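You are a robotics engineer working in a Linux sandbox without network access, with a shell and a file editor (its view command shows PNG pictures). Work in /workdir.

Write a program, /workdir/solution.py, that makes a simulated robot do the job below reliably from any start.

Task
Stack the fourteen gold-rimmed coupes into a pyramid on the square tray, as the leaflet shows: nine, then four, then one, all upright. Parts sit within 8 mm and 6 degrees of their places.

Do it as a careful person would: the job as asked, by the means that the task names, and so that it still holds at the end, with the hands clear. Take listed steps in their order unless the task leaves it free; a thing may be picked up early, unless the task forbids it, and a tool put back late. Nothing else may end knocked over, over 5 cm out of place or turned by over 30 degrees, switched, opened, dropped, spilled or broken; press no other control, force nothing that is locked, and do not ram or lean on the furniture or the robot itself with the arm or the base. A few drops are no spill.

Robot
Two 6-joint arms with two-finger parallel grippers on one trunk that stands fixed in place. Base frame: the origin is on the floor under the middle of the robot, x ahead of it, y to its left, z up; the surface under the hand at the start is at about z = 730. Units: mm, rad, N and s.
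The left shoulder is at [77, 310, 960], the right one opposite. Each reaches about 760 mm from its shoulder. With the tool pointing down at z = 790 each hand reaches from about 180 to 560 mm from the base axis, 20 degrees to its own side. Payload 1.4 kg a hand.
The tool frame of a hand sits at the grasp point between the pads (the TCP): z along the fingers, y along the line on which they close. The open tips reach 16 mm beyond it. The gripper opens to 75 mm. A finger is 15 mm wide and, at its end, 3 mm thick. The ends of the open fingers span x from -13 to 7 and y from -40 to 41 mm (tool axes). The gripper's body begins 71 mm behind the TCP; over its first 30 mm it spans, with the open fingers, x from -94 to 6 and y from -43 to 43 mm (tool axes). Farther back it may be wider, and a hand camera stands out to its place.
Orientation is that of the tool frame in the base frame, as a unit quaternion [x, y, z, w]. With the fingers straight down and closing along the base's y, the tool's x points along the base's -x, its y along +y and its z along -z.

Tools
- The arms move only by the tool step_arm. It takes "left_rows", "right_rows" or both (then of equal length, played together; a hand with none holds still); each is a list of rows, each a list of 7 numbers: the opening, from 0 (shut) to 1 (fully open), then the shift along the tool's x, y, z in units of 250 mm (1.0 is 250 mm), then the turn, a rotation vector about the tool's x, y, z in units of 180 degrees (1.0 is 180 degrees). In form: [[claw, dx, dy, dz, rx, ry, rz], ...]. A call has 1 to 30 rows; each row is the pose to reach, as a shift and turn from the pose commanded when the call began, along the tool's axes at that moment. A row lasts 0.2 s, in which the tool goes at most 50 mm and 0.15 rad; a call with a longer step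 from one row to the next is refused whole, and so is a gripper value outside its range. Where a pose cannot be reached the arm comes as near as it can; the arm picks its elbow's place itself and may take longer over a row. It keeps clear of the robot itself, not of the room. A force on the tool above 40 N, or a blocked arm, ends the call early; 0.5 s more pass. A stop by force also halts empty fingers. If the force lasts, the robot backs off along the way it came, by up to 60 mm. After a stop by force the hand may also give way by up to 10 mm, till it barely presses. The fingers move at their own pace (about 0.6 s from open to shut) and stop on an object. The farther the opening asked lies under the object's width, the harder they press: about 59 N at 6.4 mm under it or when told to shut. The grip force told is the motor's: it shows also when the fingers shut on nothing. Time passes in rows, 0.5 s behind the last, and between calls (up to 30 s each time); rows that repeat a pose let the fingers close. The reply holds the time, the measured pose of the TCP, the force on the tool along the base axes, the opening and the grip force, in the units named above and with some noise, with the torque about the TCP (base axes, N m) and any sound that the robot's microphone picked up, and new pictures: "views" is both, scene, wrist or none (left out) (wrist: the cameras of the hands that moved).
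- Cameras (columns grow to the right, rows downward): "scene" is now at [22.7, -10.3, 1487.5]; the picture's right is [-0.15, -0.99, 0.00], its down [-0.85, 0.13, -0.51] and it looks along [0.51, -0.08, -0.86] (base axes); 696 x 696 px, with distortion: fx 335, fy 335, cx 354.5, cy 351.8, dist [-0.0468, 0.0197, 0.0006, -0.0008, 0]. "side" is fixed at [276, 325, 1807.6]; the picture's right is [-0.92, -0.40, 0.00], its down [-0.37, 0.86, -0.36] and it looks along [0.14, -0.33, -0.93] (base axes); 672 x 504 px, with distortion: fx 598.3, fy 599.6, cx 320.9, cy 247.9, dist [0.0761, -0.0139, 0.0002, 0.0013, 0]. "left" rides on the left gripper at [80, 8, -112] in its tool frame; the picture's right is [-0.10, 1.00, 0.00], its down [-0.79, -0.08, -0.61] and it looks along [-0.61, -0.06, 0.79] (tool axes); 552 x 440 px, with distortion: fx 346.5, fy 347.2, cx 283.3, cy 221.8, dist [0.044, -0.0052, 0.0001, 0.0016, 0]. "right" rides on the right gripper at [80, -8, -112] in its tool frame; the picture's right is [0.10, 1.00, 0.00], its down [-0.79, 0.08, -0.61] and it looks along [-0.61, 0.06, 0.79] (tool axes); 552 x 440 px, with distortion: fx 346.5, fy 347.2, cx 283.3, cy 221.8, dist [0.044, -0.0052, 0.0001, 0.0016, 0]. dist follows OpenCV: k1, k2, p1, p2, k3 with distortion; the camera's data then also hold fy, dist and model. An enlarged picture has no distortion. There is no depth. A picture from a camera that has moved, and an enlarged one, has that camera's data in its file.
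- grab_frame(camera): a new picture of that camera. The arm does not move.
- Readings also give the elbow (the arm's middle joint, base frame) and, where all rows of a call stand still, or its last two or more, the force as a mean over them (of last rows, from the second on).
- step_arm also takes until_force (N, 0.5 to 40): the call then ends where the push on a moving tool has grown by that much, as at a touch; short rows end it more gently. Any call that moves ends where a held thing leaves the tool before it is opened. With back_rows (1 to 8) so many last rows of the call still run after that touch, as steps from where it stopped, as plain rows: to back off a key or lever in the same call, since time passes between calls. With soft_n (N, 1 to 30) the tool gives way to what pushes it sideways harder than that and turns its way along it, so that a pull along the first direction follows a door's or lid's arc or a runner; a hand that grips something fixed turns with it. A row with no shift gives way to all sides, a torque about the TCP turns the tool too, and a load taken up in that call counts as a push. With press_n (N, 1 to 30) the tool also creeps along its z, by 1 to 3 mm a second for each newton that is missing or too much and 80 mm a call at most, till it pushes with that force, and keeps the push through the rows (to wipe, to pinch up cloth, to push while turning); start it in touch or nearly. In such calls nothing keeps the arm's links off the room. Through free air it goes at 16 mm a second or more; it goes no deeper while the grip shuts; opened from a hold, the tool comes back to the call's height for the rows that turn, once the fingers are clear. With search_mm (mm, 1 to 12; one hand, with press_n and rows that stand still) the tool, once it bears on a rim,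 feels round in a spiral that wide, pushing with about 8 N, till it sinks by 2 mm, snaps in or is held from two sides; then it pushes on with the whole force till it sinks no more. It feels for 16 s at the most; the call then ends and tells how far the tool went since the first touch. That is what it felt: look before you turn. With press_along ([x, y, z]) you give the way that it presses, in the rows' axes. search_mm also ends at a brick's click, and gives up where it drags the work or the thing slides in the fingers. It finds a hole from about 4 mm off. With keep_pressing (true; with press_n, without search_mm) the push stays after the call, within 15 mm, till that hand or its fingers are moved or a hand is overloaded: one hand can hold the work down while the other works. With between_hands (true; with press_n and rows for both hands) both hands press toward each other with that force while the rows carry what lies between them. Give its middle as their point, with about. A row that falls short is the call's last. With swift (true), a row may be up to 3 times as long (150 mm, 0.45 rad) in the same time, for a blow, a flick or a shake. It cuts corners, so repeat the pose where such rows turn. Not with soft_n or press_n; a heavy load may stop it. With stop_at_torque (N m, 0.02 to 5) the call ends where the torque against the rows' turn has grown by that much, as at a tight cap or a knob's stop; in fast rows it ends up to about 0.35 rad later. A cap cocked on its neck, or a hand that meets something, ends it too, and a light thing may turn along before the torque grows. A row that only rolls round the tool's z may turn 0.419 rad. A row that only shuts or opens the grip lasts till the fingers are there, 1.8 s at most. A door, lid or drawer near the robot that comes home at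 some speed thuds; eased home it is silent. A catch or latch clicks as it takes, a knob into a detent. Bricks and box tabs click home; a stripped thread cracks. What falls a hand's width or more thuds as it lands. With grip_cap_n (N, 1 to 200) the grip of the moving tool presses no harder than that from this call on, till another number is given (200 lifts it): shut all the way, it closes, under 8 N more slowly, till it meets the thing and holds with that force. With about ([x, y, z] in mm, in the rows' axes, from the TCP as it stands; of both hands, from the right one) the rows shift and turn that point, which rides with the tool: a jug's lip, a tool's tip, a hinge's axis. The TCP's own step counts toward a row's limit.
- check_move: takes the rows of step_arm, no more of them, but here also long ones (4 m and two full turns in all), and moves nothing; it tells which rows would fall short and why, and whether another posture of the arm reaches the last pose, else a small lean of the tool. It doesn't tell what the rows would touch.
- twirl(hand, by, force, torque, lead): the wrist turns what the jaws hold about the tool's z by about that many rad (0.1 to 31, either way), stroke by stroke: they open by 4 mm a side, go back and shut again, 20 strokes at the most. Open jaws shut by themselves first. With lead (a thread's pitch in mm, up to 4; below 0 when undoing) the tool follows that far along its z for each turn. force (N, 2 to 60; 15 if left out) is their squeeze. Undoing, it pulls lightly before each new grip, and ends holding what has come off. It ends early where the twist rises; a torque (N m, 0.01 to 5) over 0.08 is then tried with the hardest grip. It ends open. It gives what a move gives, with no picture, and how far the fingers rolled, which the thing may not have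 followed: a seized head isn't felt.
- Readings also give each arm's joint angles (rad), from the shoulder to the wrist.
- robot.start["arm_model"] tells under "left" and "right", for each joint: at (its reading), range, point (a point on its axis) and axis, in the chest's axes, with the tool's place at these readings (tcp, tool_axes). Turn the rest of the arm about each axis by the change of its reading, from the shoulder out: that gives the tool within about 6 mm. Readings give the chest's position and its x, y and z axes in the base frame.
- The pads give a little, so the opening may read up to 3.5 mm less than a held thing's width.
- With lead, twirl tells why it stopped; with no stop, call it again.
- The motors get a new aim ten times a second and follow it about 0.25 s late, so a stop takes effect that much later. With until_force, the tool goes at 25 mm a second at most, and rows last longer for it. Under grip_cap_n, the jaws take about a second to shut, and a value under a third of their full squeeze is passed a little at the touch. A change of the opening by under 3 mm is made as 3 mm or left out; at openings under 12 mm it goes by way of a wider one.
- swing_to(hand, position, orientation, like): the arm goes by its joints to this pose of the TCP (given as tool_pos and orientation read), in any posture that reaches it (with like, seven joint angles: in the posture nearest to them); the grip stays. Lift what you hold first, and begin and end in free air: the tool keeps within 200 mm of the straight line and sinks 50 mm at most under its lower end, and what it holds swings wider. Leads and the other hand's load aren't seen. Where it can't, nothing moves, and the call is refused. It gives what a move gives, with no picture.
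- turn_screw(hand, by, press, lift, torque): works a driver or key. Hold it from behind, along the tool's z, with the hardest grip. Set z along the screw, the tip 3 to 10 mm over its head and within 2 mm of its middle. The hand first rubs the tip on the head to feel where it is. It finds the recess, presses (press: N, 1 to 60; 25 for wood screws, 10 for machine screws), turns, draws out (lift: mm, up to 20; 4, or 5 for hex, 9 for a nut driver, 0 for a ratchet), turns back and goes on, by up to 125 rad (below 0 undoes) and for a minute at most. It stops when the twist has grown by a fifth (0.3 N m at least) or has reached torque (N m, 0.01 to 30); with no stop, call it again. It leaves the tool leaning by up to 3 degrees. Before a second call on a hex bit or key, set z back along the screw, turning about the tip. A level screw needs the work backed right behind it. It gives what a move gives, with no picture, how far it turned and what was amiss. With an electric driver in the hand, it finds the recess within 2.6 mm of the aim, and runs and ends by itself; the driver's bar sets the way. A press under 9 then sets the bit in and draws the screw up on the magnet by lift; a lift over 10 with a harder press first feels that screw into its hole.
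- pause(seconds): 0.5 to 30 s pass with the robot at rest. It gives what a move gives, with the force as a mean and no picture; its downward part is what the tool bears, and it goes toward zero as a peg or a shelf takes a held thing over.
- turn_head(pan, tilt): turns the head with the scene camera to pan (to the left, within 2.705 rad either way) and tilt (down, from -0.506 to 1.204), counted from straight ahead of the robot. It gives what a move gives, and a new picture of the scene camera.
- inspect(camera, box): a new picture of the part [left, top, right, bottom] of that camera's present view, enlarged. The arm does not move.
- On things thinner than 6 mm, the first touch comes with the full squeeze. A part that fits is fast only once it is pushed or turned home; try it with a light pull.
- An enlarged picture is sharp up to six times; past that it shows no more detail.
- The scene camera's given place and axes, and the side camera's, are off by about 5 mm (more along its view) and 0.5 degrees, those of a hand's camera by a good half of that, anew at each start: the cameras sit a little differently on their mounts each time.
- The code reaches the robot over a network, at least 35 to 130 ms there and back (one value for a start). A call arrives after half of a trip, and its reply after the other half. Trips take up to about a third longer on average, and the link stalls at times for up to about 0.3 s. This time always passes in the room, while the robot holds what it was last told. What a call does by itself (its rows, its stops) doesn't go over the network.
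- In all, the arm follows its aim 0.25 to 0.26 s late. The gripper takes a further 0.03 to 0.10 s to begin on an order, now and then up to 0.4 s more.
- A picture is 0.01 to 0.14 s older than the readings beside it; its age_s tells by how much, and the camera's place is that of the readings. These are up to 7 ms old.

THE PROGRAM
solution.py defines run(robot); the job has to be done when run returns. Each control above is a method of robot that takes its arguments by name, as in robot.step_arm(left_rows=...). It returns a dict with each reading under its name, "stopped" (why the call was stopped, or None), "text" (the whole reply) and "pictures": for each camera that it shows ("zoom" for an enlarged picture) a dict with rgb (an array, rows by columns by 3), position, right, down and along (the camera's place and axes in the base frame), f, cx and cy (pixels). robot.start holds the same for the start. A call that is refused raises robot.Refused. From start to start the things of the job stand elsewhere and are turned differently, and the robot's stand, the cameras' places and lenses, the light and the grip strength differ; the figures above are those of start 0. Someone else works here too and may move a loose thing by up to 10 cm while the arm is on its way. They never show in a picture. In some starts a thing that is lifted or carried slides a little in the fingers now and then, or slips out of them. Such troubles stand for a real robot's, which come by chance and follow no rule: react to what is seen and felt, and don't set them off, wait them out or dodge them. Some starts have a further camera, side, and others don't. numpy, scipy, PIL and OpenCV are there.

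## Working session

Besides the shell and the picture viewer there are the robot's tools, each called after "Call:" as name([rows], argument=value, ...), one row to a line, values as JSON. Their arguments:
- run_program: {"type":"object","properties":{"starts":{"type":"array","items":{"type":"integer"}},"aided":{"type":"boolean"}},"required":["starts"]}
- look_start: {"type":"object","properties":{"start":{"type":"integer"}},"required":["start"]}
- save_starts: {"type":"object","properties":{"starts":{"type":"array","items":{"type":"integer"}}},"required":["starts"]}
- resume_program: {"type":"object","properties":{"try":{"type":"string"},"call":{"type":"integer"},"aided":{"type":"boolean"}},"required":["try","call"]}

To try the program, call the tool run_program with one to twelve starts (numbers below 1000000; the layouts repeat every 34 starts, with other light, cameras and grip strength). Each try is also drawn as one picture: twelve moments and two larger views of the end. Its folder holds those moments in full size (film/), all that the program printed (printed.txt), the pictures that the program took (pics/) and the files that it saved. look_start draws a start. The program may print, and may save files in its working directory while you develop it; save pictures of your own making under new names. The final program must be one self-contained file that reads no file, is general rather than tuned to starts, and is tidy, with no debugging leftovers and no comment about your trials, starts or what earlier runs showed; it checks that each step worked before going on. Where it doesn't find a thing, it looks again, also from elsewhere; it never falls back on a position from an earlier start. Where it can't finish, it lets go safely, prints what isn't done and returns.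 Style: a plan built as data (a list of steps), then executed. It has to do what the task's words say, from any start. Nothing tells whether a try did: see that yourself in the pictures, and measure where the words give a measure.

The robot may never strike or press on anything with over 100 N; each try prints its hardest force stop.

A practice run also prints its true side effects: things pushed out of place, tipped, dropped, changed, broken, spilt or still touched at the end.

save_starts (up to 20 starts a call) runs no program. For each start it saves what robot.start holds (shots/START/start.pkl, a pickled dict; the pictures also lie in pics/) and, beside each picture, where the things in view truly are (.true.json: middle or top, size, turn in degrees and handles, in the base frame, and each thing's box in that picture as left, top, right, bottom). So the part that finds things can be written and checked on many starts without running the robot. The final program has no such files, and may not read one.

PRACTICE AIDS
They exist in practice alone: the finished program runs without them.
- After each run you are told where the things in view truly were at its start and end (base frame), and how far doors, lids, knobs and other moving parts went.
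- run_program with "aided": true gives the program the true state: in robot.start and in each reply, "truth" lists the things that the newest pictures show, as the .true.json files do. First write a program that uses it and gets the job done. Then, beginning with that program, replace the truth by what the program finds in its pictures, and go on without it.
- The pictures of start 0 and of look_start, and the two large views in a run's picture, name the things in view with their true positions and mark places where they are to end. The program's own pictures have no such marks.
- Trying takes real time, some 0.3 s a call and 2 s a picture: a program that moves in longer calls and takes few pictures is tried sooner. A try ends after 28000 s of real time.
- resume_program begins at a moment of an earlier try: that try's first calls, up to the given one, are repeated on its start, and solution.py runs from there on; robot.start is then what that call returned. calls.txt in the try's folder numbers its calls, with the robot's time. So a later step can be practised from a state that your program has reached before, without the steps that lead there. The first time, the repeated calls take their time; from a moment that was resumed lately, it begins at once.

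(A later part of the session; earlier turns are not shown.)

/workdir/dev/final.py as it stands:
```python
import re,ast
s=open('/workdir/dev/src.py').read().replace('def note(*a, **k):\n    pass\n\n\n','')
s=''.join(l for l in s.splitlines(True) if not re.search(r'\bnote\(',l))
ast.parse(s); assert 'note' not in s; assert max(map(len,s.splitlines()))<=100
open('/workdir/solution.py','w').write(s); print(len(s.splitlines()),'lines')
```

```bash
cd /workdir && python3 dev/final.py && sed -n 1,520p solution.py
```

```text
1461 lines
"""Stack fourteen gold-rimmed coupes into a pyramid on the square tray.

The glass is nearly invisible, so all measuring is done on gold circles of known
size: the rims of the coupes and the rings printed on the tray. The head camera
maps them; a hand camera finds its own pose in that map and the pose of the coupe
between its fingers. Units are mm and rad; a pose is a 4 x 4 matrix.
"""

import contextlib
import itertools
from collections import Counter, namedtuple

import cv2
import numpy as np
from numpy.linalg import inv, norm
from scipy.sparse.csgraph import dijkstra
from scipy.spatial.transform import Rotation

Band = namedtuple("Band", "radius width height")
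Fit = namedtuple("Fit", "x cov hits share")
Place = namedtuple("Place", "name layer back left")
Coupe = namedtuple("Coupe", "rim tilt share")
Transfer = namedtuple("Transfer", "arm place hold approach start way end")
Step = namedtuple("Step", "name action check subject tries")

RIM = Band(30.15, 1.6, 3.0)
RING = Band(27.33, 2.0, 0.0)
RING_PITCH = 66.0
PLACE_PITCH = 67.5
TRAY_FLOOR = 5.0
COUPE_HEIGHT = 88.0
RIM_HEIGHT = 86.5
BOWL_RADIUS = 31.0
FOOT_RADIUS = 26.0
LYING_TILT = np.radians(86)
TRAY_HALF = 118.0
OPEN_WIDTH = 75.0
GRIP_FORCE = 25.0
GRIP_POINT = np.array([-7.5, 0.0, -3.0])
GRIP_DEPTH = 6.0
LEANS = np.radians([25, 30, 20, 35, 15, 10, 40])
REST_LEANS = np.radians([25, 35, 15, 45, 2, 53, 60])
RIGHTING_LEANS = np.radians([-40, 52, 63])
TURNING_LEANS = np.radians([-65, -86, -110, 86, 110, 126])
FLATTEST_SIGHT = 0.12
EASY_BEND = 0.85
LEAST_BEND = 0.55
HOVER = 52.0
CARRY = 28.0
TRUNK_FRONT = 171.0
TRUNK_TOP = 868.0
SHOULDER_RADIUS = 75.0
WRIST_RADIUS = 55.0
EDGE = 0.008
UP = np.array([0.0, 0.0, 1.0])

PLACES = [
    Place("back row, middle", 0, 1, 0),
    Place("back row, left", 0, 1, 1),
    Place("back row, right", 0, 1, -1),
    Place("middle row, middle", 0, 0, 0),
    Place("middle row, left", 0, 0, 1),
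    Place("middle row, right", 0, 0, -1),
    Place("front row, middle", 0, -1, 0),
    Place("front row, left", 0, -1, 1),
    Place("front row, right", 0, -1, -1),
    Place("second layer, back left", 1, 0.5, 0.5),
    Place("second layer, back right", 1, 0.5, -0.5),
    Place("second layer, front left", 1, -0.5, 0.5),
    Place("second layer, front right", 1, -0.5, -0.5),
    Place("top", 2, 0, 0),
]

# Spots on the bare table where a coupe can be set down to be gripped anew.
RESTS = [Place("beside the tray", None, back, side * left)
         for left in (2.7, 3.9, 5.1) for back in (-0.3, -1.3, 0.7) for side in (1, -1)]


class Trouble(Exception):
    """A step did not work out."""


# ---------------------------------------------------------------- geometry

def turn(vector):
    return cv2.Rodrigues(np.asarray(vector, float))[0]


def squared_up(axes):
    """The rotation matrix that comes nearest to three rounded axes."""
    return Rotation.from_matrix(np.column_stack(axes)).as_matrix()


def pose(position, axes=None):
    matrix = np.eye(4)
    matrix[:3, 3] = position
    if axes is not None:
        matrix[:3, :3] = axes
    return matrix


def apply(frame, points):
    return points @ frame[:3, :3].T + frame[:3, 3]


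def nudged(frame, change):
    """The frame shifted by change[:3] and turned about its origin by change[3:]."""
    return pose(frame[:3, 3] + change[:3], turn(change[3:]) @ frame[:3, :3])


def offset(frame, origin):
    """The change that nudges origin onto frame."""
    spin = Rotation.from_matrix(frame[:3, :3] @ origin[:3, :3].T).as_rotvec()
    return np.r_[frame[:3, 3] - origin[:3, 3], spin]


def shifted(frame, shift):
    return pose(shift) @ frame


def bearing(vector):
    return np.arctan2(vector[1], vector[0])


def toward(heading):
    return np.array([np.cos(heading), np.sin(heading), 0.0])


def tilt_of(frame):
    return np.arccos(np.clip(frame[2, 2], -1, 1))


def sight_angle(coupe, eye):
    """How steeply an eye looks into a coupe; below zero it sees the bowl's underside."""
    ray = apply(inv(coupe), eye)
    return np.arcsin(ray[2] / norm(ray))


def upright(rim, heading):
    return pose(rim, turn(heading * UP))


def lying(rim, heading):
    """A coupe on its side, with its mouth toward the heading."""
    return pose(rim, turn(heading * UP) @ turn([0, LYING_TILT, 0]))


def grip_pose(rim, heading, lean):
    """The hand round an upright bowl, leaning about the line on which it closes."""
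    axes = turn(heading * UP) @ turn([0, -lean, 0]) @ np.diag([-1.0, 1.0, -1.0])
    return pose(rim - GRIP_DEPTH * UP - axes @ GRIP_POINT, axes)


def raised(frame, rise):
    return shifted(frame, rise * UP)


def between(frames, spacing):
    """Poses spread along the straight legs from one frame to the next."""
    for start, end in zip(frames, frames[1:]):
        change = offset(end, start)
        length = norm(change * [1, 1, 1, 120, 120, 120])
        for part in np.linspace(0, 1, 2 + int(length / spacing)):
            yield nudged(start, change * part)


def circle(band, centre=(0, 0, 0), count=48):
    """Points round a gold band, each with its tangent, width and height as offset points."""
    out = np.array([toward(a) for a in np.arange(count) * 2 * np.pi / count])
    middle = np.asarray(centre) + band.radius * out
    return np.stack([middle, middle + np.cross(UP, out), middle + band.width * out,
                     middle + band.height * UP], axis=1)


def polyline(corners, counts):
    """Pairs of close points spread along a polyline."""
    return np.array([[a + t * (b - a), a + (t + 0.01) * (b - a)]
                     for a, b, n in zip(corners, corners[1:], counts)
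                     for t in (np.arange(n) + 0.5) / n])


def lattice(*axes):
    return np.stack(np.meshgrid(*axes, indexing="ij"), axis=-1).astype(float)


def level_grid(low, high, cell, z):
    return lattice(*(np.arange(a, b, cell) for a, b in zip(low, high)), (z,))[:, :, 0]


RING_CENTRES = lattice((-1, 0, 1), (-1, 0, 1), (0,)).reshape(-1, 3) * RING_PITCH
TRAY_RINGS = np.concatenate([circle(RING, centre) for centre in RING_CENTRES])
RIM_POINTS = circle(RIM, count=72)
NEAR_ARC = RIM_POINTS[RIM_POINTS[:, 0, 0] < -0.6 * RIM.radius, 0]
STEM_POINTS = np.outer(np.linspace(-84, -34, 24), UP)
FOOT_POINTS = RIM_POINTS[::3, 0] * FOOT_RADIUS / RIM.radius - (RIM_HEIGHT - 1) * UP
GLASS_POINTS = np.vstack([RIM_POINTS[::3, 0], FOOT_POINTS])
TRAY_EDGE = polyline(np.array([[1, 1, 0], [1, -1, 0], [-1, -1, 0], [-1, 1, 0], [1, 1, 0]])
                     * (TRAY_HALF - 2) + 4 * UP, [80] * 4)[:, 0]

# An open finger as its hand's camera sees it: outer edge, tip, sloping inner edge.
FINGER = np.array([[6, 53.7, -31], [6, 45.1, -10.5], [6, 40.3, 16], [6, 37.9, 16],
                   [-7.6, 37.9, 16], [-35.8, 37.9, -25]])
FINGER_EDGES = np.concatenate([polyline((FINGER * [1, side, 1])[::side], (10, 12, 4, 3, 14)[::side])
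                               for side in (1, -1)])

# Points on the open hand that could touch something: fingers, body and camera.
BLADE = np.array([[7, 70, -71], [7, 45, -10], [7, 40.5, 16], [-8, 40.5, 16], [-30, 45, -15],
                  [-94, 70, -71]])
HAND_POINTS = np.concatenate(
    [polyline(BLADE * [1, side, 1], (6, 13, 3, 13, 8))[:, 0] for side in (1, 0.85, -0.85, -1)]
    + [lattice((-94, -44, 6), (-58, -29, 0, 29, 58), (-71, -101)).reshape(-1, 3),
       [[x, y, z] for x, z in ((70, -100), (92, -101), (106, -121)) for y in (-22, 0, 22)]])


def distances(points, rims):
    """How far each point is from the nearest of the standing coupes with these rims."""
    gap = points[:, None] - np.reshape(rims, (-1, 3))
    beside, above = norm(gap[..., :2], axis=-1) - BOWL_RADIUS, gap[..., 2] - 2
    return np.maximum(beside, above).min(axis=1, initial=np.inf)


def clearance(hand, rims):
    """The room between the open hand and the coupes with these rims."""
    return (distances(apply(hand, HAND_POINTS), rims) - 7 * (HAND_POINTS[:, 2] < -70)).min()


# ---------------------------------------------------------------- pictures

def sample(image, pixels):
    return cv2.remap(image, pixels.astype(np.float32), None, cv2.INTER_LINEAR)


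def slopes(image):
    return np.dstack([cv2.Sobel(image, -1, *order, scale=1 / 8) for order in ((1, 0), (0, 1))])


def normals(pixels):
    along = pixels[:, 1] - pixels[:, 0]
    return np.c_[-along[:, 1], along[:, 0]] / (norm(along, axis=1, keepdims=True) + 1e-9)


class View:
    """A picture with its camera, and the means to fit gold circles to it."""

    def __init__(self, picture, correction=np.eye(4)):
        axes = squared_up([picture[name] for name in ("right", "down", "along")])
        self.pose = correction @ pose(picture["position"], axes)
        self.focal = np.array([picture["f"], picture.get("fy", picture["f"])])
        self.centre = np.array([picture["cx"], picture["cy"]])
        self.dist = picture.get("dist")
        self.rgb = picture["rgb"].astype(np.float32)
        self.size = np.array(self.rgb.shape[1::-1])
        red, green, blue = cv2.split(cv2.GaussianBlur(self.rgb, (0, 0), 0.6))
        warm = (red + green) / 2
        self.gold = cv2.GaussianBlur((warm - blue) / (warm + blue + 60), (0, 0), 0.7)
        self.slope = slopes(self.gold)
        self.clear = np.pad(np.ones(np.array(self.gold.shape) - 10, np.uint8), 5)

    def local(self, points):
        return apply(inv(self.pose), points)

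    def pixels(self, local):
        depth = np.maximum(local[..., 2], 1.0)
        x, y = (np.clip(local[..., k] / depth, -1.6, 1.6) for k in (0, 1))
        if self.dist is not None:
            k1, k2, p1, p2, k3 = self.dist
            r = x * x + y * y
            x, y = (x * k + 2 * p1 * x * y + p2 * (r + 2 * x * x),
                    y * k + 2 * p2 * x * y + p1 * (r + 2 * y * y))
        return np.stack([x, y], axis=-1) * self.focal + self.centre

    def read(self, image, points):
        """The values of an image of this view at points in space."""
        spots = self.pixels(self.local(points))
        return sample(image, spots.reshape(-1, *spots.shape[-2:])).reshape(points.shape[:-1])

    def shows(self, pixels):
        return sample(self.clear, pixels[None])[0] > 0

    def hide(self, local):
        """Disregard the part of the picture that these points span."""
        outline = cv2.convexHull(np.rint(self.pixels(local)).astype(np.int32))
        cv2.fillConvexPoly(self.clear, outline, 0)

    def lightness(self):
        return np.log(self.rgb.mean(axis=2) + 10)

    def thin_gold(self, size):
        shape = cv2.getStructuringElement(cv2.MORPH_ELLIPSE, (size, size))
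        return cv2.morphologyEx(self.gold, cv2.MORPH_TOPHAT, shape)

    def circle_map(self, band, z, low, high, cell):
        """For each point of a level grid, how much a gold circle round it shows (0 to 1)."""
        grid = level_grid(low, high, cell, z)
        thin = self.thin_gold(2 * int(self.focal[0] / 300) + 5)
        flat = np.minimum(sample(thin, self.pixels(self.local(grid))) / 0.1, 1)
        n = int((band.radius + 12) / cell)
        off = np.hypot(*np.mgrid[-n:n + 1, -n:n + 1]) * cell - band.radius
        core, sides = (np.exp(-0.5 * (d / 1.5) ** 2) for d in (off, np.abs(off) - 7))
        kernel = (core / core.sum() - sides / sides.sum()).astype(np.float32)
        return cv2.filter2D(flat, -1, kernel, borderType=cv2.BORDER_CONSTANT), grid

    def trace(self, local, reach):
        """How far across each point of a projected band the gold lies, within reach pixels."""
        spots = self.pixels(local)
        middle, normal = spots[:, 0], normals(spots)
        extent = np.einsum("nij,nj->ni", spots[:, 2:] - spots[:, :1], normal)
        half = np.hypot(norm(extent, axis=1, keepdims=True), 2.6) / 2
        across = np.arange(-reach - 3, reach + 3.1, 0.5)
        flanks = []
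        for sign in (1, -1):
            probes = middle[:, None] + (across - sign * half)[..., None] * normal[:, None]
            flanks.append(sign * np.einsum("nkj,nj->nk", sample(self.slope, probes), normal))
        strength = np.maximum(np.minimum(*flanks) - EDGE, 0) * (np.abs(across) <= reach)
        best = across[np.argmax(strength * np.exp(-(across / reach) ** 2), axis=1)]
        edges = []
        for flank in flanks:
            edge = best
            for _ in range(4):
                window = np.exp(-((across - edge[:, None]) / 1.7) ** 2)
                weight = np.maximum(flank, 0) ** 2 * window + 1e-12
                edge = weight @ across / weight.sum(axis=1)
            edges.append(edge)
        return middle, normal, np.mean(edges, axis=0), strength.any(axis=1) & self.shows(middle)

    def fit(self, model, spread, reach=6.0, start=None):
        """Fit x so that model(x), band points in the camera's frame, lies on the gold."""
        spread = np.asarray(spread, float)
        x = np.zeros(len(spread)) if start is None else np.array(start, float)
        for radius in np.geomspace(reach, 1.5, 5):
            middle, normal, miss, found = self.trace(model(x), radius)
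            moves = [self.pixels(model(x + d / 1000)[:, 0]) - middle for d in np.diag(spread)]
            effect = np.einsum("knj,nj->nk", moves, normal) * 1000
            step = np.zeros(len(x))
            for scale in np.geomspace(radius, max(radius / 4, 0.7), 5):
                weight = found / (1 + ((miss - effect @ step) / scale) ** 2) ** 2
                info = effect.T @ (weight[:, None] * effect) + np.eye(len(x))
                step = np.linalg.solve(info, effect.T @ (weight * miss) - x / spread)
            x = x + step * spread
        hits = int(np.sum(found & (np.abs(miss - effect @ step) < 1.0)))
        share = hits / max(self.shows(middle).sum(), 1)
        return Fit(x, inv(info) * np.outer(spread, spread), hits, share)

    def near_gold(self, size):
        """For each pixel, how much nearer it lies to a gold line than its surroundings do."""
        away = cv2.distanceTransform((self.thin_gold(size) < 0.06).astype(np.uint8), cv2.DIST_L2, 3)
        near = np.exp(-0.5 * (np.minimum(away, 50) / 2.5) ** 2)
        return near - cv2.GaussianBlur(near, (0, 0), 8)

    def likely_poses(self, guess, points, count):
        """Camera poses round a guess that lay many of the points on thin gold."""
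        reach = 70
        near = np.pad(self.near_gold(11), reach)
        trials = []
        for roll, advance in itertools.product(range(-10, 11, 2), range(-20, 21, 10)):
            camera = guess @ pose(advance * UP, turn(np.radians(roll) * UP))
            spots = self.pixels(apply(inv(camera), points[:, 0]))
            spots = np.rint(spots[self.shows(spots)]).astype(int)
            if len(spots) == 0:
                continue
            score = sum(near[y:y + 2 * reach + 1:2, x:x + 2 * reach + 1:2] for x, y in spots)
            shift = 2 * np.array(np.unravel_index(score.argmax(), score.shape))[::-1] - reach
            middle = spots.mean(axis=0) - self.centre
            old, new = np.r_[middle / self.focal, 1], np.r_[(middle + shift) / self.focal, 1]
            swing = turn(np.cross(new, old) / norm(new) / norm(old))
            trials.append((score.max(), camera @ pose((0, 0, 0), swing)))
        return [camera for _, camera in sorted(trials, key=lambda trial: -trial[0])[:count]]


# ---------------------------------------------------------------- the table, seen from the head

class Table:
    """Where the tray and the coupes are."""

    LOW, HIGH = np.array([120.0, -660.0]), np.array([820.0, 660.0])

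    def __init__(self, robot):
        self.robot = robot
        self.head = self.facing = None
        self.level = np.eye(4)
        self.tray = None
        self.loose = []
        self.fallen = []
        self.placed = {}
        self.fresh = None

    def zoom(self, low, high, heights):
        """An enlarged picture of a box of space."""
        corners = lattice((low[0], high[0]), (low[1], high[1]), heights).reshape(-1, 3)
        spots = np.clip(self.head.pixels(self.head.local(corners)), 0, self.head.size - 1)
        box = [*np.floor(spots.min(axis=0)), *np.ceil(spots.max(axis=0))]
        reply = self.robot.inspect(camera="scene", box=[int(edge) for edge in box])
        return View(reply["pictures"]["zoom"], self.level)

    def find_tray(self):
        """Search the whole picture for nine rings in a square; their pose, or None."""
        view = View(self.robot.grab_frame(camera="scene")["pictures"]["scene"], self.level)
        cell, trials = 2.0, []
        for z in range(695, 776, 20):
            rings, grid = view.circle_map(RING, z, self.LOW, self.HIGH, cell)
            for yaw in np.radians(np.arange(-45, 45, 1.5)):
                steps = np.rint(RING_CENTRES @ turn(yaw * UP).T / cell).astype(int)
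                score = sum(np.roll(rings, (-i, -j), axis=(0, 1)) for i, j, _ in steps)
                trials.append((score.max(), upright(grid.reshape(-1, 3)[score.argmax()], yaw)))
        guess = max(trials, key=lambda trial: trial[0])[1]
        view = self.zoom(guess[:2, 3] - 125, guess[:2, 3] + 125, guess[2:3, 3])
        fit = view.fit(lambda x: view.local(apply(nudged(guess, x), TRAY_RINGS)),
                       [20, 20, 30, 0.03, 0.03, 0.05], reach=14)
        return nudged(guess, fit.x) if self.rings_show(fit) else None

    def rings_show(self, fit):
        return fit.share > 0.18 + 0.04 * len(self.free_rings())

    def free_rings(self):
        return [place for place in PLACES if place.layer == 0 and place not in self.placed]

    def face(self, pan, tilt):
        if (pan, tilt) != self.facing:
            self.head = View(self.robot.turn_head(pan=pan, tilt=tilt)["pictures"]["scene"])
            self.facing = pan, tilt

    def tray_area(self):
        return self.tray[:2, 3] - 115, self.tray[:2, 3] + 115

    def view_tray(self):
        """Measure the tray in an enlarged picture, and give that. Its floor is taken as level."""
        for attempt in range(2):
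            if attempt or self.tray is None:
                seen = self.find_tray()
                if seen is None:
                    return None
                if self.tray is None:
                    self.tray = upright(seen[:3, 3], bearing(seen[:, 0]))
                    self.level = self.tray @ inv(seen)
                self.tray = upright([*seen[:2, 3], self.tray[2, 3]], bearing(seen[:, 0]))
            view = self.zoom(*self.tray_area(), (self.tray[2, 3], self.rim_level(1) + 30))
            fit = view.fit(lambda x: view.local(apply(nudged(self.tray, x), TRAY_RINGS)),
                           [5, 5, 1e-3, 1e-6, 1e-6, 0.03], reach=5)
            if self.rings_show(fit):
                self.tray = nudged(self.tray, fit.x)
                return view
        return None

    def rim_level(self, layer):
        """The height of a layer's rims; layer None is the bare table."""
        rise = -TRAY_FLOOR if layer is None else layer * COUPE_HEIGHT
        return self.tray[2, 3] + rise + RIM_HEIGHT

    def spot(self, place, pitch=PLACE_PITCH):
        """Where the middle of the rim belongs."""
        flat = apply(self.tray, np.array([place.back, place.left, 0]) * pitch)
        return np.r_[flat[:2], self.rim_level(place.layer)]

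    @staticmethod
    def coupes_in(view, z, low, high):
        """The standing coupes that a view shows with their rims at about this height."""
        score, grid = view.circle_map(RIM, z, low - 45, high + 45, 1.0)
        peaks = (score == cv2.dilate(score, np.ones((21, 21)))) & (score > 0.2)
        found = []
        for centre in grid[peaks][np.argsort(-score[peaks])[:25]]:
            guess = pose(centre)
            fit = view.fit(lambda x: view.local(apply(nudged(guess, x), RIM_POINTS)),
                           [5, 5, 5, 0.1, 0.1, 1e-4], reach=4)
            coupe = Coupe(centre + fit.x[:3], norm(fit.x[3:5]), fit.hits / len(RIM_POINTS))
            if abs(fit.x[2]) < 15 and coupe.share > (0.55 if coupe.tilt < 0.05 else 0.8):
                found.append(coupe)
        return found

    def on_leaflet(self, points):
        """Which points are seen against the bright leaflet, whose print has gold too."""
        light = cv2.medianBlur(self.head.rgb.mean(axis=2), 5)
        rests = np.array([self.spot(rest) - RIM_HEIGHT * UP for rest in RESTS])
        table = np.median(self.head.read(light, rests))
        bright = self.head.read(cv2.dilate(light, np.ones((15, 15))), points) > 1.45 * table
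        return bright & (points[..., 0] > self.tray[0, 3] + TRAY_HALF)

    def stray_gold(self, view, low, high):
        """The places and headings at which gold of nothing known looks most like a lying rim."""
        near = view.near_gold(11)
        rims = [pose(rim) for rim in self.rims()] + self.fallen
        known = [(apply(rim, RIM_POINTS[:, 0]), 4) for rim in rims]
        known += [(apply(self.tray, TRAY_RINGS[:, 0]), 3), (apply(self.tray, TRAY_EDGE), 9)]
        for points, width in known:
            for spot in np.rint(view.pixels(view.local(points))).astype(int).tolist():
                cv2.circle(near, spot, width, 0, -1)
        grid = level_grid(low, high, 3, self.lying_level()).reshape(-1, 3)
        bare = ~self.on_leaflet(grid)
        probes = np.vstack([RIM_POINTS[::4, 0], [[0, -42, 0], [0, 42, 0]]])
        weights = np.r_[np.full(18, 1 / 18), -0.4, -0.4]
        trials = []
        for heading in np.arange(0, np.pi, 0.1):
            points = grid[:, None] + probes @ (turn(heading * UP) @ turn([0, np.pi / 2, 0])).T
            score = bare * (np.maximum(view.read(near, points), 0) @ weights)
            trials.append((score.max(), grid[score.argmax()], heading))
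        trials.sort(key=lambda trial: -trial[0])
        return [(score, rim, heading) for k, (score, rim, heading) in enumerate(trials)
                if score > 0.25 and all(norm(rim - other[1]) > 15 for other in trials[:k])]

    @staticmethod
    def fit_fallen(view, rim, heading):
        """A lying coupe fitted near a guess, or None. Stem and foot tell which way it points."""
        edges = norm(slopes(cv2.GaussianBlur(view.lightness(), (0, 0), 1)), axis=2)
        edges = np.minimum(cv2.dilate(edges, np.ones((5, 5))) / 0.05, 1)
        trials = []
        for guess in (lying(rim, heading), lying(rim, heading + np.pi)):
            fit = view.fit(lambda x: view.local(apply(nudged(guess, x), RIM_POINTS)),
                           [5, 5, 1, 1e-4, 1e-4, 0.15], reach=8)
            coupe = nudged(guess, fit.x)
            glass = view.read(edges, apply(coupe, np.vstack([STEM_POINTS, FOOT_POINTS]))).mean()
            trials.append((glass, fit.hits / len(RIM_POINTS), coupe))
        glass, share, coupe = max(trials, key=lambda trial: trial[0] + trial[1])
        return coupe if glass > 0.45 and share > 0.5 else None

    def scan_fallen(self, tiles):
        """Search views, each with the corners of its part of the table, for lying coupes."""
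        trials = [trial for tile in tiles for trial in self.stray_gold(*tile)]
        for _, rim, heading in sorted(trials, key=lambda trial: -trial[0])[:5]:
            if self.missing() and all(norm(coupe[:3, 3] - rim) > 40 for coupe in self.fallen):
                view = self.zoom(rim[:2] - 150, rim[:2] + 150, rim[2:])
```

```bash
cd /workdir && sleep 2; sed -n 520,1000p solution.py
```

```text
                view = self.zoom(rim[:2] - 150, rim[:2] + 150, rim[2:])
                coupe = self.fit_fallen(view, rim, heading)
                if coupe is not None:
                    self.fallen.append(coupe)

    def lying_level(self):
        return self.tray[2, 3] - TRAY_FLOOR + BOWL_RADIUS

    def on_level(self, coupe, z):
        """The coupe moved along its line of sight to the height at which it must stand."""
        eye = (self.level @ self.head.pose)[:3, 3]
        return coupe._replace(rim=eye + (coupe.rim - eye) * (z - eye[2]) / (coupe.rim[2] - eye[2]))

    def add(self, coupe, layer):
        level = self.rim_level(layer if self.beyond_tray(coupe.rim) < -18 else None)
        if abs(coupe.rim[2] - level) < 6:
            coupe = self.on_level(coupe, level)
        if any(norm(coupe.rim - rim) < 30 for rim in self.rims()):
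            return
        place = min(PLACES, key=lambda place: norm(self.spot(place) - coupe.rim))
        if norm(self.spot(place) - coupe.rim) < 25:
            self.placed[place] = coupe
        else:
            self.loose.append(coupe)

    def scan(self, low, high):
        """Add the coupes that stand on a part of the table, and give the view of it."""
        z = self.rim_level(None)
        view = self.zoom(low - 40, high + 40, (z, z - RIM_HEIGHT))
        for coupe in self.coupes_in(view, z, low, high):
            self.add(coupe, 0)
        return view

    def scan_tray(self):
        """Begin a new map with the tray and what stands on it, from the top down.

        A rim seen through a bowl above it is bent out of shape. The coupe that it
        carries shows that it still stands, so it keeps its last measure.
        """
        earlier = {place: coupe._replace(rim=apply(inv(self.tray), coupe.rim))
                   for place, coupe in self.placed.items()}
        view = self.view_tray()
        if view is None:
            raise Trouble("the tray is not in sight")
        self.loose, self.fallen, self.placed = [], [], {}
        for layer in (2, 1, 0):
            for coupe in self.coupes_in(view, self.rim_level(layer), *self.tray_area()):
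                if coupe.share > 0.85 or not self.covered(coupe.rim):
                    self.add(coupe, layer)
            for place, coupe in earlier.items():
                rim = apply(self.tray, coupe.rim)
                if place.layer == layer and self.covered(rim):
                    self.add(coupe._replace(rim=rim), layer)

    def survey(self):
        """Look anew at the tray and at the coupes on and beside it; whether all were found."""
        before = np.array([coupe.rim[:2] for coupe in self.loose]).reshape(-1, 2)
        self.scan_tray()
        for side in (1, -1):
            group = before[side * (before[:, 1] - self.tray[1, 3]) > 0]
            if len(group):
                self.scan(group.min(axis=0) - 20, group.max(axis=0) + 20)
        size = (self.HIGH - self.LOW) / (2, 3)
        corners = self.LOW + size * lattice(range(2), range(3)).reshape(-1, 2)
        tiles = [(self.scan(low, low + size), low, low + size) for low in corners if self.missing()]
        if self.missing():
            self.scan_fallen(tiles)
        return not self.missing()

    def missing(self):
        return len(self.rims()) + len(self.fallen) < len(PLACES)

    def settled(self, place):
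        """Whether a coupe stands well at a place. One just set is judged more strictly."""
        coupe, slack = self.placed.get(place), 6.0 if place == self.fresh else 7.0
        return (coupe is not None and norm(coupe.rim - self.spot(place, RING_PITCH)) < slack
                and coupe.tilt < np.radians(4.5))

    def rims(self):
        return [coupe.rim for coupe in [*self.loose, *self.placed.values()]]

    def others(self, rim, apart=30):
        """The tops of all coupes but the one with this rim; a fallen one is a row of low tops."""
        return ([other for other in self.rims() if norm(other - rim) > apart]
                + [apply(coupe, -depth * UP) + BOWL_RADIUS * UP for coupe in self.fallen
                   for depth in (5, 45, 80) if norm(coupe[:3, 3] - rim) > 30])

    def beyond_tray(self, point):
        return np.abs(apply(inv(self.tray), point)[:2]).max() - TRAY_HALF

    def unsettled(self):
        return self.loose + [self.placed[place] for place in self.placed if not self.settled(place)]

    def covered(self, rim):
        return any(other[2] > rim[2] + 30 and norm((other - rim)[:2]) < 60 for other in self.rims())

    def forget(self, rim):
        self.fallen = [coupe for coupe in self.fallen if norm(coupe[:3, 3] - rim) > 30]
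        self.loose = [coupe for coupe in self.loose if norm(coupe.rim - rim) > 30]
        self.placed = {place: coupe for place, coupe in self.placed.items()
                       if norm(coupe.rim - rim) > 30}

    def marks(self, eye):
        """The points of rims and free rings that an eye sees from above, and not through a bowl."""
        rings = [apply(self.tray, circle(RING, np.array([place.back, place.left, 0]) * RING_PITCH))
                 for place in self.free_rings()]
        marks = np.concatenate(rings + [RIM_POINTS + rim for rim in self.rims()])
        marks = marks[eye[2] - marks[:, 0, 2] > FLATTEST_SIGHT * norm(eye - marks[:, 0], axis=1)]
        for coupe in self.fallen:
            if abs(sight_angle(coupe, eye)) > FLATTEST_SIGHT:
                marks = np.concatenate([marks, apply(coupe, RIM_POINTS)])
        for rim in self.rims():
            part = (rim[2] - 15 - marks[:, 0, 2:]) / (eye[2] - marks[:, 0, 2:])
            crossing = marks[:, 0] + part * (eye - marks[:, 0])
            marks = marks[(part[:, 0] < 0) | (norm((crossing - rim)[:, :2], axis=1) > BOWL_RADIUS)]
        return marks

    def unchanged_along(self, way):
        """Whether no coupe has turned up beside a way since the survey."""
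        count, points = len(self.rims()), np.array([frame[:2, 3] for frame in way])
        self.scan(points.min(axis=0) - 60, points.max(axis=0) + 60)
        return len(self.rims()) == count


# ---------------------------------------------------------------- an arm and its camera

class Arm:
    """One arm. Its true pose is its reading plus an error that its camera keeps measuring."""

    # Spread of the error's parts: joint zeros, shoulder place, camera seat, sag, and a local rest.
    ERROR_SPREAD = np.r_[0.02, 0.02, 0.02, 0.04, 0.04, 0.08, 12, 12, 12, 4, 4, 4, 0.01, 0.01, 0.01,
                         0.01, 0.01, 0.01, 0.9, 0.9, 0.9, 0.005, 0.005, 0.005]

    def __init__(self, robot, side):
        self.robot, self.side = robot, side
        start = robot.start
        model = start["arm_model"][side]
        chest = pose(start["chest position"], np.array(start["chest axes"]).T)
        self.moving = [k for k, (low, high) in enumerate(model["range"]) if high > low]
        self.zero, self.limits, points, axes = (np.array(model[name], float)[self.moving]
                                                for name in ("at", "range", "point", "axis"))
        self.points = apply(chest, points)
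        self.axes = axes @ chest[:3, :3].T / norm(axes, axis=1, keepdims=True)
        self.home = chest @ pose(model["tcp"], squared_up(model["tool_axes"]))
        self.shoulder = self.points[0]
        self.outward = np.sign(self.shoulder[1])
        self.error = np.zeros(len(self.ERROR_SPREAD))
        self.error_cov = np.diag(self.ERROR_SPREAD ** 2)
        self.read(start)
        self.command = self.last_look = self.reading
        self.opening = 1.0
        self.camera = inv(self.reading) @ View(start["pictures"][side]).pose
        self.fingers = np.eye(4)
        self.held = None
        self.picture = None

    def read(self, reply):
        axes = Rotation.from_quat(reply[self.side + "_orientation"]).as_matrix()
        self.reading = pose(reply[self.side + "_tool_pos"], axes)
        self.angles = np.array(reply[self.side + "_joint angles"])[self.moving]
        self.width = reply[self.side + "_grip_width"]

    def lag(self):
        """How far the soft joints leave the tool behind its command."""
        return (self.command - self.reading)[:3, 3]

    def chain(self, angles):
        """The tool's pose at these joint angles, and the places and axes of the joints."""
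        frame, points, axes = np.eye(4), [], []
        for point, axis, angle in zip(self.points, self.axes, angles - self.zero):
            points.append(apply(frame, point))
            axes.append(frame[:3, :3] @ axis)
            spin = turn(axis * angle)
            frame = frame @ pose(point - spin @ point, spin)
        return frame @ self.home, np.array(points), np.array(axes)

    def forward(self, angles):
        """The tool's pose at these joint angles, and how each joint moves it."""
        tool, points, axes = self.chain(angles)
        return tool, np.hstack([np.cross(axes, tool[:3, 3] - points), axes]).T

    def solve(self, tool, margin=0.0):
        """Joint angles for a tool pose, kept off their limits, and whether they reach it."""
        angles = self.zero
        scale = np.array([1, 1, 1, 200, 200, 200])
        for _ in range(40):
            reached, effect = self.forward(angles)
            miss, effect = offset(tool, reached) * scale, effect * scale[:, None]
            if norm(miss) < 0.3:
                return angles, True
            step = np.linalg.solve(effect.T @ effect + 50 * np.eye(len(angles)), effect.T @ miss)
            angles = np.clip(angles + step / max(1, np.abs(step).max() / 0.5),
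                             self.limits[:, 0] + margin, self.limits[:, 1] - margin)
        return angles, False

    def error_terms(self, angles):
        tool, effect = self.forward(angles)
        sag = (effect * effect[2] / 300)[:, 1:4]
        return np.hstack([effect, np.eye(6, 3), np.kron(np.eye(2), tool[:3, :3]), sag, np.eye(6)])

    def tool(self):
        return nudged(self.reading, self.error_terms(self.angles) @ self.error)

    def hand(self):
        """Where the fingers truly are."""
        return self.tool() @ self.fingers

    def reading_for(self, hand):
        """What the tool reads when the fingers truly are at this pose."""
        tool = hand @ inv(self.fingers)
        return nudged(tool, -self.error_terms(self.solve(tool)[0]) @ self.error)

    def reaches(self, hand, bend=LEAST_BEND):
        """Whether the fingers get to this pose with the elbow bent, clear of trunk and shoulder."""
        reading = self.reading_for(hand)
        points = apply(reading, HAND_POINTS)
        angles, solved = self.solve(reading, margin=0.06)
        return (solved and angles[2] > bend and np.sin(angles[4]) > 0.3
                and norm((points - self.shoulder)[:, :2], axis=1).min() > SHOULDER_RADIUS
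                and np.all((points[:, 0] > TRUNK_FRONT) | (points[:, 2] > TRUNK_TOP)))

    def keeps_off(self, hand, rims, room=0):
        """Whether hand, wrist and forearm are clear of the coupes with these rims."""
        if clearance(hand, rims) <= room:
            return False
        joints = self.chain(self.solve(hand)[0])[1]
        links = np.linspace(joints[2:-1], joints[3:], 6).reshape(-1, 3)
        return distances(links, rims).min() > WRIST_RADIUS

    def rows(self, commands):
        steps = [offset(inv(self.command) @ command, np.eye(4)) for command in commands]
        units = np.repeat([250, np.pi], 3)
        return {self.side + "_rows": [[self.opening, *(step / units).tolist()] for step in steps]}

    def can_travel(self, hands):
        reply = self.robot.check_move(**self.rows(map(self.reading_for, hands)))
        return "fall short" not in reply["text"]

    def play(self, commands, look=False, **options):
        """Send poses as rows; with look, take a picture at the end."""
        for first in range(0, len(commands), 30):
            part = commands[first:first + 30]
            if look and first + 30 >= len(commands):
                options["views"] = "wrist"
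            reply = self.robot.step_arm(**self.rows(part), **options)
            self.read(reply)
            cut_short = reply["stopped"] or "out of reach" in reply["text"]
            self.command = self.reading if cut_short else part[-1]
            if cut_short or norm(self.lag() - 12 * UP) > 32:
                raise Trouble(f"the {self.side} arm stopped: {reply['stopped'] or 'it fell short'}")
        if look:
            self.picture = reply["pictures"][self.side]

    def outlook(self):
        """The last picture without the hand itself and what it holds."""
        view, seat = View(self.picture), inv(self.camera) @ self.fingers
        blade = np.vstack([[6, 58, -71], FINGER, [-90, 37.9, -71]])
        blade[:, 1] -= (OPEN_WIDTH - self.width) / 2
        body = np.array([[-94, -60, -71], [-94, 60, -71], [6, 60, -80], [6, -60, -80]])
        for outline in (blade, blade * [1, -1, 1], body):
            view.hide(apply(seat, outline))
        if self.held is not None:
            rim = RIM_POINTS[:, 0]
            view.hide(apply(seat @ self.held, np.vstack([1.1 * rim + 3 * UP, 0.8 * rim - 28 * UP])))
        return view

    def glide(self, commands, pace, look):
        """Go through commanded poses, easing in and out of each, at pace mm a row."""
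        rows = []
        for start, end in zip([self.command] + commands, commands):
            change = offset(end, start)
            parts = np.linspace(0, 1, 2 + int(norm(change[:3]) / 30))
            angles = [self.solve(nudged(start, change * part))[0][:4] for part in parts]
            by_tool = max(norm(change[:3]) / pace, norm(change[3:]) / 0.12, 1e-6) * parts[1]
            by_joints = np.abs(np.diff(angles, axis=0)).max(axis=1) * 240 / pace
            needs = np.r_[0, np.cumsum(np.maximum(by_tool, by_joints))]
            for count in itertools.count(1):
                speeds = np.minimum(np.minimum(np.arange(count), np.arange(count)[::-1]) + 1, 4) / 4
                if speeds.sum() >= needs[-1]:
                    break
            parts = np.interp(np.cumsum(speeds) / speeds.sum(), needs / needs[-1], parts)
            rows += [nudged(start, change * part) for part in parts]
        self.play(rows + rows[-1:] * look, look)

    def travel(self, hands, pace, look=False):
        self.glide([self.reading_for(hand) for hand in hands], pace, look)

    def close_in(self, hand, pace=8.0):
        """Move by what is truly missing to this pose, whatever the joints lag, and look."""
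        self.glide([nudged(self.command, offset(hand, self.hand()))], pace, True)

    def look_again(self):
        self.play([self.command] * 4, look=True)

    def grip(self, opening):
        self.opening = opening
        self.play([self.command] * 2, grip_cap_n=GRIP_FORCE)

    def fade_error(self):
        """The local part of the error is known the less, the farther the hand has moved."""
        moved = offset(self.reading, self.last_look)
        self.last_look = self.reading
        keep = np.ones(len(self.error))
        keep[-6:] = 0.85 * np.exp(-norm(moved[:3]) / 80)
        self.error *= keep
        self.error_cov *= np.outer(keep, keep)
        self.error_cov += np.diag((1 - keep ** 2) * self.ERROR_SPREAD ** 2)

    def locate(self, table):
        """Measure the hand's pose on the gold circles in its last picture; whether they fit."""
        self.fade_error()
        terms, tool = self.error_terms(self.angles), self.tool()
        doubt = terms @ self.error_cov @ terms.T
        spread = 4 * np.sqrt(np.diag(doubt))
        marks = table.marks((tool @ self.camera)[:3, 3])
        local = apply(inv(tool @ self.camera), marks[:, 0])
        away = norm(local, axis=1)
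        marks = marks[(local[:, 2] > 0.55 * away) & (away > 60) & (away < 460)]
        if len(marks) < 25:
            return False

        def model(x):
            return apply(inv(nudged(tool, x) @ self.camera), marks)

        view = self.outlook()
        fits = [view.fit(model, spread, reach=7)]
        if fits[0].share < (0.7 if spread[3:].max() > 0.05 else 0.5):
            fits += [view.fit(model, spread, 8, offset(camera @ inv(self.camera), tool))
                     for camera in view.likely_poses(tool @ self.camera, marks, 6)]
        fit = max(fits, key=lambda fit: fit.hits * np.all(np.abs(fit.x) < 1.5 * spread))
        if fit.hits < 25 or fit.share < 0.4 or np.any(np.abs(fit.x) > 1.5 * spread):
            return False
        gain = self.error_cov @ terms.T @ inv(doubt + fit.cov)
        self.error += gain @ fit.x
        self.error_cov -= gain @ terms @ self.error_cov
        return True

    def find_fingers(self, views):
        """Find the open fingers before the camera, in pictures with varied backgrounds."""
        mean = np.mean([view.lightness() for view in views], axis=0)
        slope = slopes(cv2.GaussianBlur(mean, (0, 0), 1.2))
        contrast = cv2.GaussianBlur(cv2.dilate(norm(slope, axis=2), np.ones((7, 7))), (0, 0), 2)
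        slope /= contrast[..., None] + 0.03
        seat = inv(self.camera)
        outward = normals(views[0].pixels(apply(seat, FINGER_EDGES)))
        shift = np.zeros(3)
        for steps in (np.arange(-14, 14.1, 1.0), np.arange(-1.5, 1.6, 0.25)):
            trials = shift + lattice(steps, steps, steps).reshape(-1, 3)
            spots = views[0].pixels(apply(seat, FINGER_EDGES[:, 0] + trials[:, None]))
            score = np.einsum("knj,nj->k", sample(slope, spots), outward) / len(outward)
            shift = trials[score.argmax()]
        if score.max() < 0.55:
            raise Trouble(f"the {self.side} camera does not show its fingers clearly")
        self.fingers = pose(shift)

    def sight_angle(self, rim):
        """How steeply the camera looks into a rim that is given in the fingers' frame."""
        return sight_angle(self.fingers @ rim, self.camera[:3, 3])

    def fit_rim(self, view, guess):
        """How much shows of a rim near a guess in the fingers' frame, and its pose.

        Nothing can hide the arc that faces the camera, so a fit with gaps there is false.
        """
        seat = inv(self.camera) @ self.fingers @ guess
        fit = view.fit(lambda x: apply(seat @ nudged(np.eye(4), x), RIM_POINTS),
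                       [4, 4, 4, 0.06, 0.06, 1e-4], reach=7)
        change = nudged(np.eye(4), fit.x)
        gold = sample(view.gold, view.pixels(apply(seat @ change, NEAR_ARC))[None]) > 0.12
        return (gold.mean() > 0.85) * fit.hits / len(RIM_POINTS), guess @ change

    def likely_holds(self, view, count):
        """Poses into which the coupe may have slid or swung, that lay its rim on gold."""
        seat, near = inv(self.camera) @ self.fingers, view.near_gold(21)
        centres = lattice(np.arange(-24, 15, 2), (-3, 0, 3), np.arange(-22, 25, 2)).reshape(-1, 3)
        trials = []
        for swing in np.arange(-1.0, 1.01, 0.1):
            axes = turn([0, swing, 0]) @ self.held[:3, :3]
            points = RIM_POINTS[::2, 0] @ axes.T + centres[:, None]
            score = sample(near, view.pixels(apply(seat, points))).mean(axis=1) - 0.1 * abs(swing)
            trials += [(score[k], pose(centres[k], axes)) for k in np.argsort(-score)[:3]]
        trials.sort(key=lambda trial: -trial[0])
        return [rim for _, rim in trials if abs(self.sight_angle(rim)) > 0.08][:count]

    def track_held(self):
        """Measure the coupe between the fingers in the last picture; whether it shows.

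        A rim seen edge-on tells no more than its height, and one behind its bowl nothing.
        """
        if self.sight_angle(self.held) < -0.4:
            return False
        view = View(self.picture)
        share, rim = self.fit_rim(view, self.held)
        if share < 0.7:
            fits = [self.fit_rim(view, guess) for guess in self.likely_holds(view, 18)]
            other = max(fits, key=lambda fit: (fit[0] * (abs(self.sight_angle(fit[1])) > 0.05)
                                               - 0.25 * tilt_of(inv(self.held) @ fit[1])))
            if other[0] > max(share + 0.2, 0.5):
                share, rim = other
        edge_on = abs(self.sight_angle(rim)) < FLATTEST_SIGHT
        if share < (0.3 if edge_on else 0.45):
            return False
        self.held = self.held @ pose((inv(self.held) @ rim)[2, 3] * UP) if edge_on else rim
        return True

    def holds_bowl(self):
        return abs(self.width - (2 * BOWL_RADIUS - 2)) < 5

    def heading_to(self, point):
        return bearing(point - self.shoulder)

    def tucked(self, heading):
        """The hand drawn in toward the shoulder, above everything on the table."""
        return grip_pose(self.shoulder + 230 * toward(heading) + 85 * UP, heading, 0.35)

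    def tucked_before(self, hand):
        return self.tucked(self.heading_to(hand[:3, 3]))

    def park(self, spread=0.8):
        """Draw the hand in and swing it out of the head camera's sight."""
        rest = self.tucked(spread * self.outward)
        if norm(offset(rest, self.hand())[:3]) > 20:
            self.travel([self.tucked_before(self.hand()), rest], 42)


# ---------------------------------------------------------------- choosing a coupe and its way

class Planner:
    """Finds the transfers by which one arm could bring a coupe to one place."""

    def __init__(self, table, arm, place, bend):
        self.table, self.arm, self.place, self.bend = table, arm, place, bend
        self.spot = table.spot(place)

    def front_of(self, point):
        """The point, drawn toward the shoulder and well off the leaflet behind the tray."""
        beyond = point[0] - (self.table.tray[0, 3] + 60)
        ray = (point - self.arm.shoulder) * [1, 1, 0]
        return point - ray * beyond / ray[0] if beyond > 25 else point

    def route(self, start, end, rims, room):
        """The shortest level way for a coupe that keeps room from all others, or None."""
        centres = np.array([rim[:2] for rim in rims]).reshape(-1, 2)
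        ring = np.array([toward(a)[:2] for a in np.arange(12) * np.pi / 6]) * (room + 4)
        detours = (centres[:, None] + ring).reshape(-1, 2)
        nodes = np.vstack([start[:2], end[:2], self.front_of(start)[:2], detours])
        legs = nodes[None] - nodes[:, None]
        length = norm(legs, axis=-1) + 1e-6
        free = np.ones(length.shape, bool)
        for centre in centres:
            part = np.clip(np.einsum("ijk,ik->ij", legs, centre - nodes) / length ** 2, 0, 1)
            least = min(room, norm(centre - start[:2]) - 1, norm(centre - end[:2]) - 1)
            free &= norm(nodes[:, None] + part[..., None] * legs - centre, axis=-1) > least
        behind = nodes[:, 0] > self.table.tray[0, 3] + 85
        ray = (start - self.arm.shoulder)[:2]
        along_arm = np.abs(legs @ ray) > 0.9 * length * norm(ray)
        free &= along_arm | ~(behind[:, None] | behind[None])
        off_table = nodes[:, 0] < min(start[0], end[0], self.table.tray[0, 3] - 110) - 10
        free &= ~(off_table[:, None] | off_table[None])
        cost, previous = dijkstra((length + 40) * free, indices=0, return_predecessors=True)
        if not np.isfinite(cost[1]):
            return None
        way = [1]
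        while way[-1] != 0:
            way.append(previous[way[-1]])
        return nodes[way[::-1]]

    def gate(self, rim, rims):
        """A free spot beside the tray at which a coupe for an upper layer is lifted."""
        for left, back in itertools.product((160, 220), (0, -50, 50, -100)):
            beside = np.array([110 * self.place.back + back, self.arm.outward * left, 0])
            gate = apply(self.table.tray, beside)
            if norm((gate - rim)[:2]) < 50:
                break
            if all(norm((gate - other)[:2]) > 75 for other in rims):
                return gate
        return self.front_of(rim)

    def halt(self, start, end):
        """Where a long, low leg stops before the tray's edge for a look at the hold."""
        points = np.linspace(start, end, 40)
```

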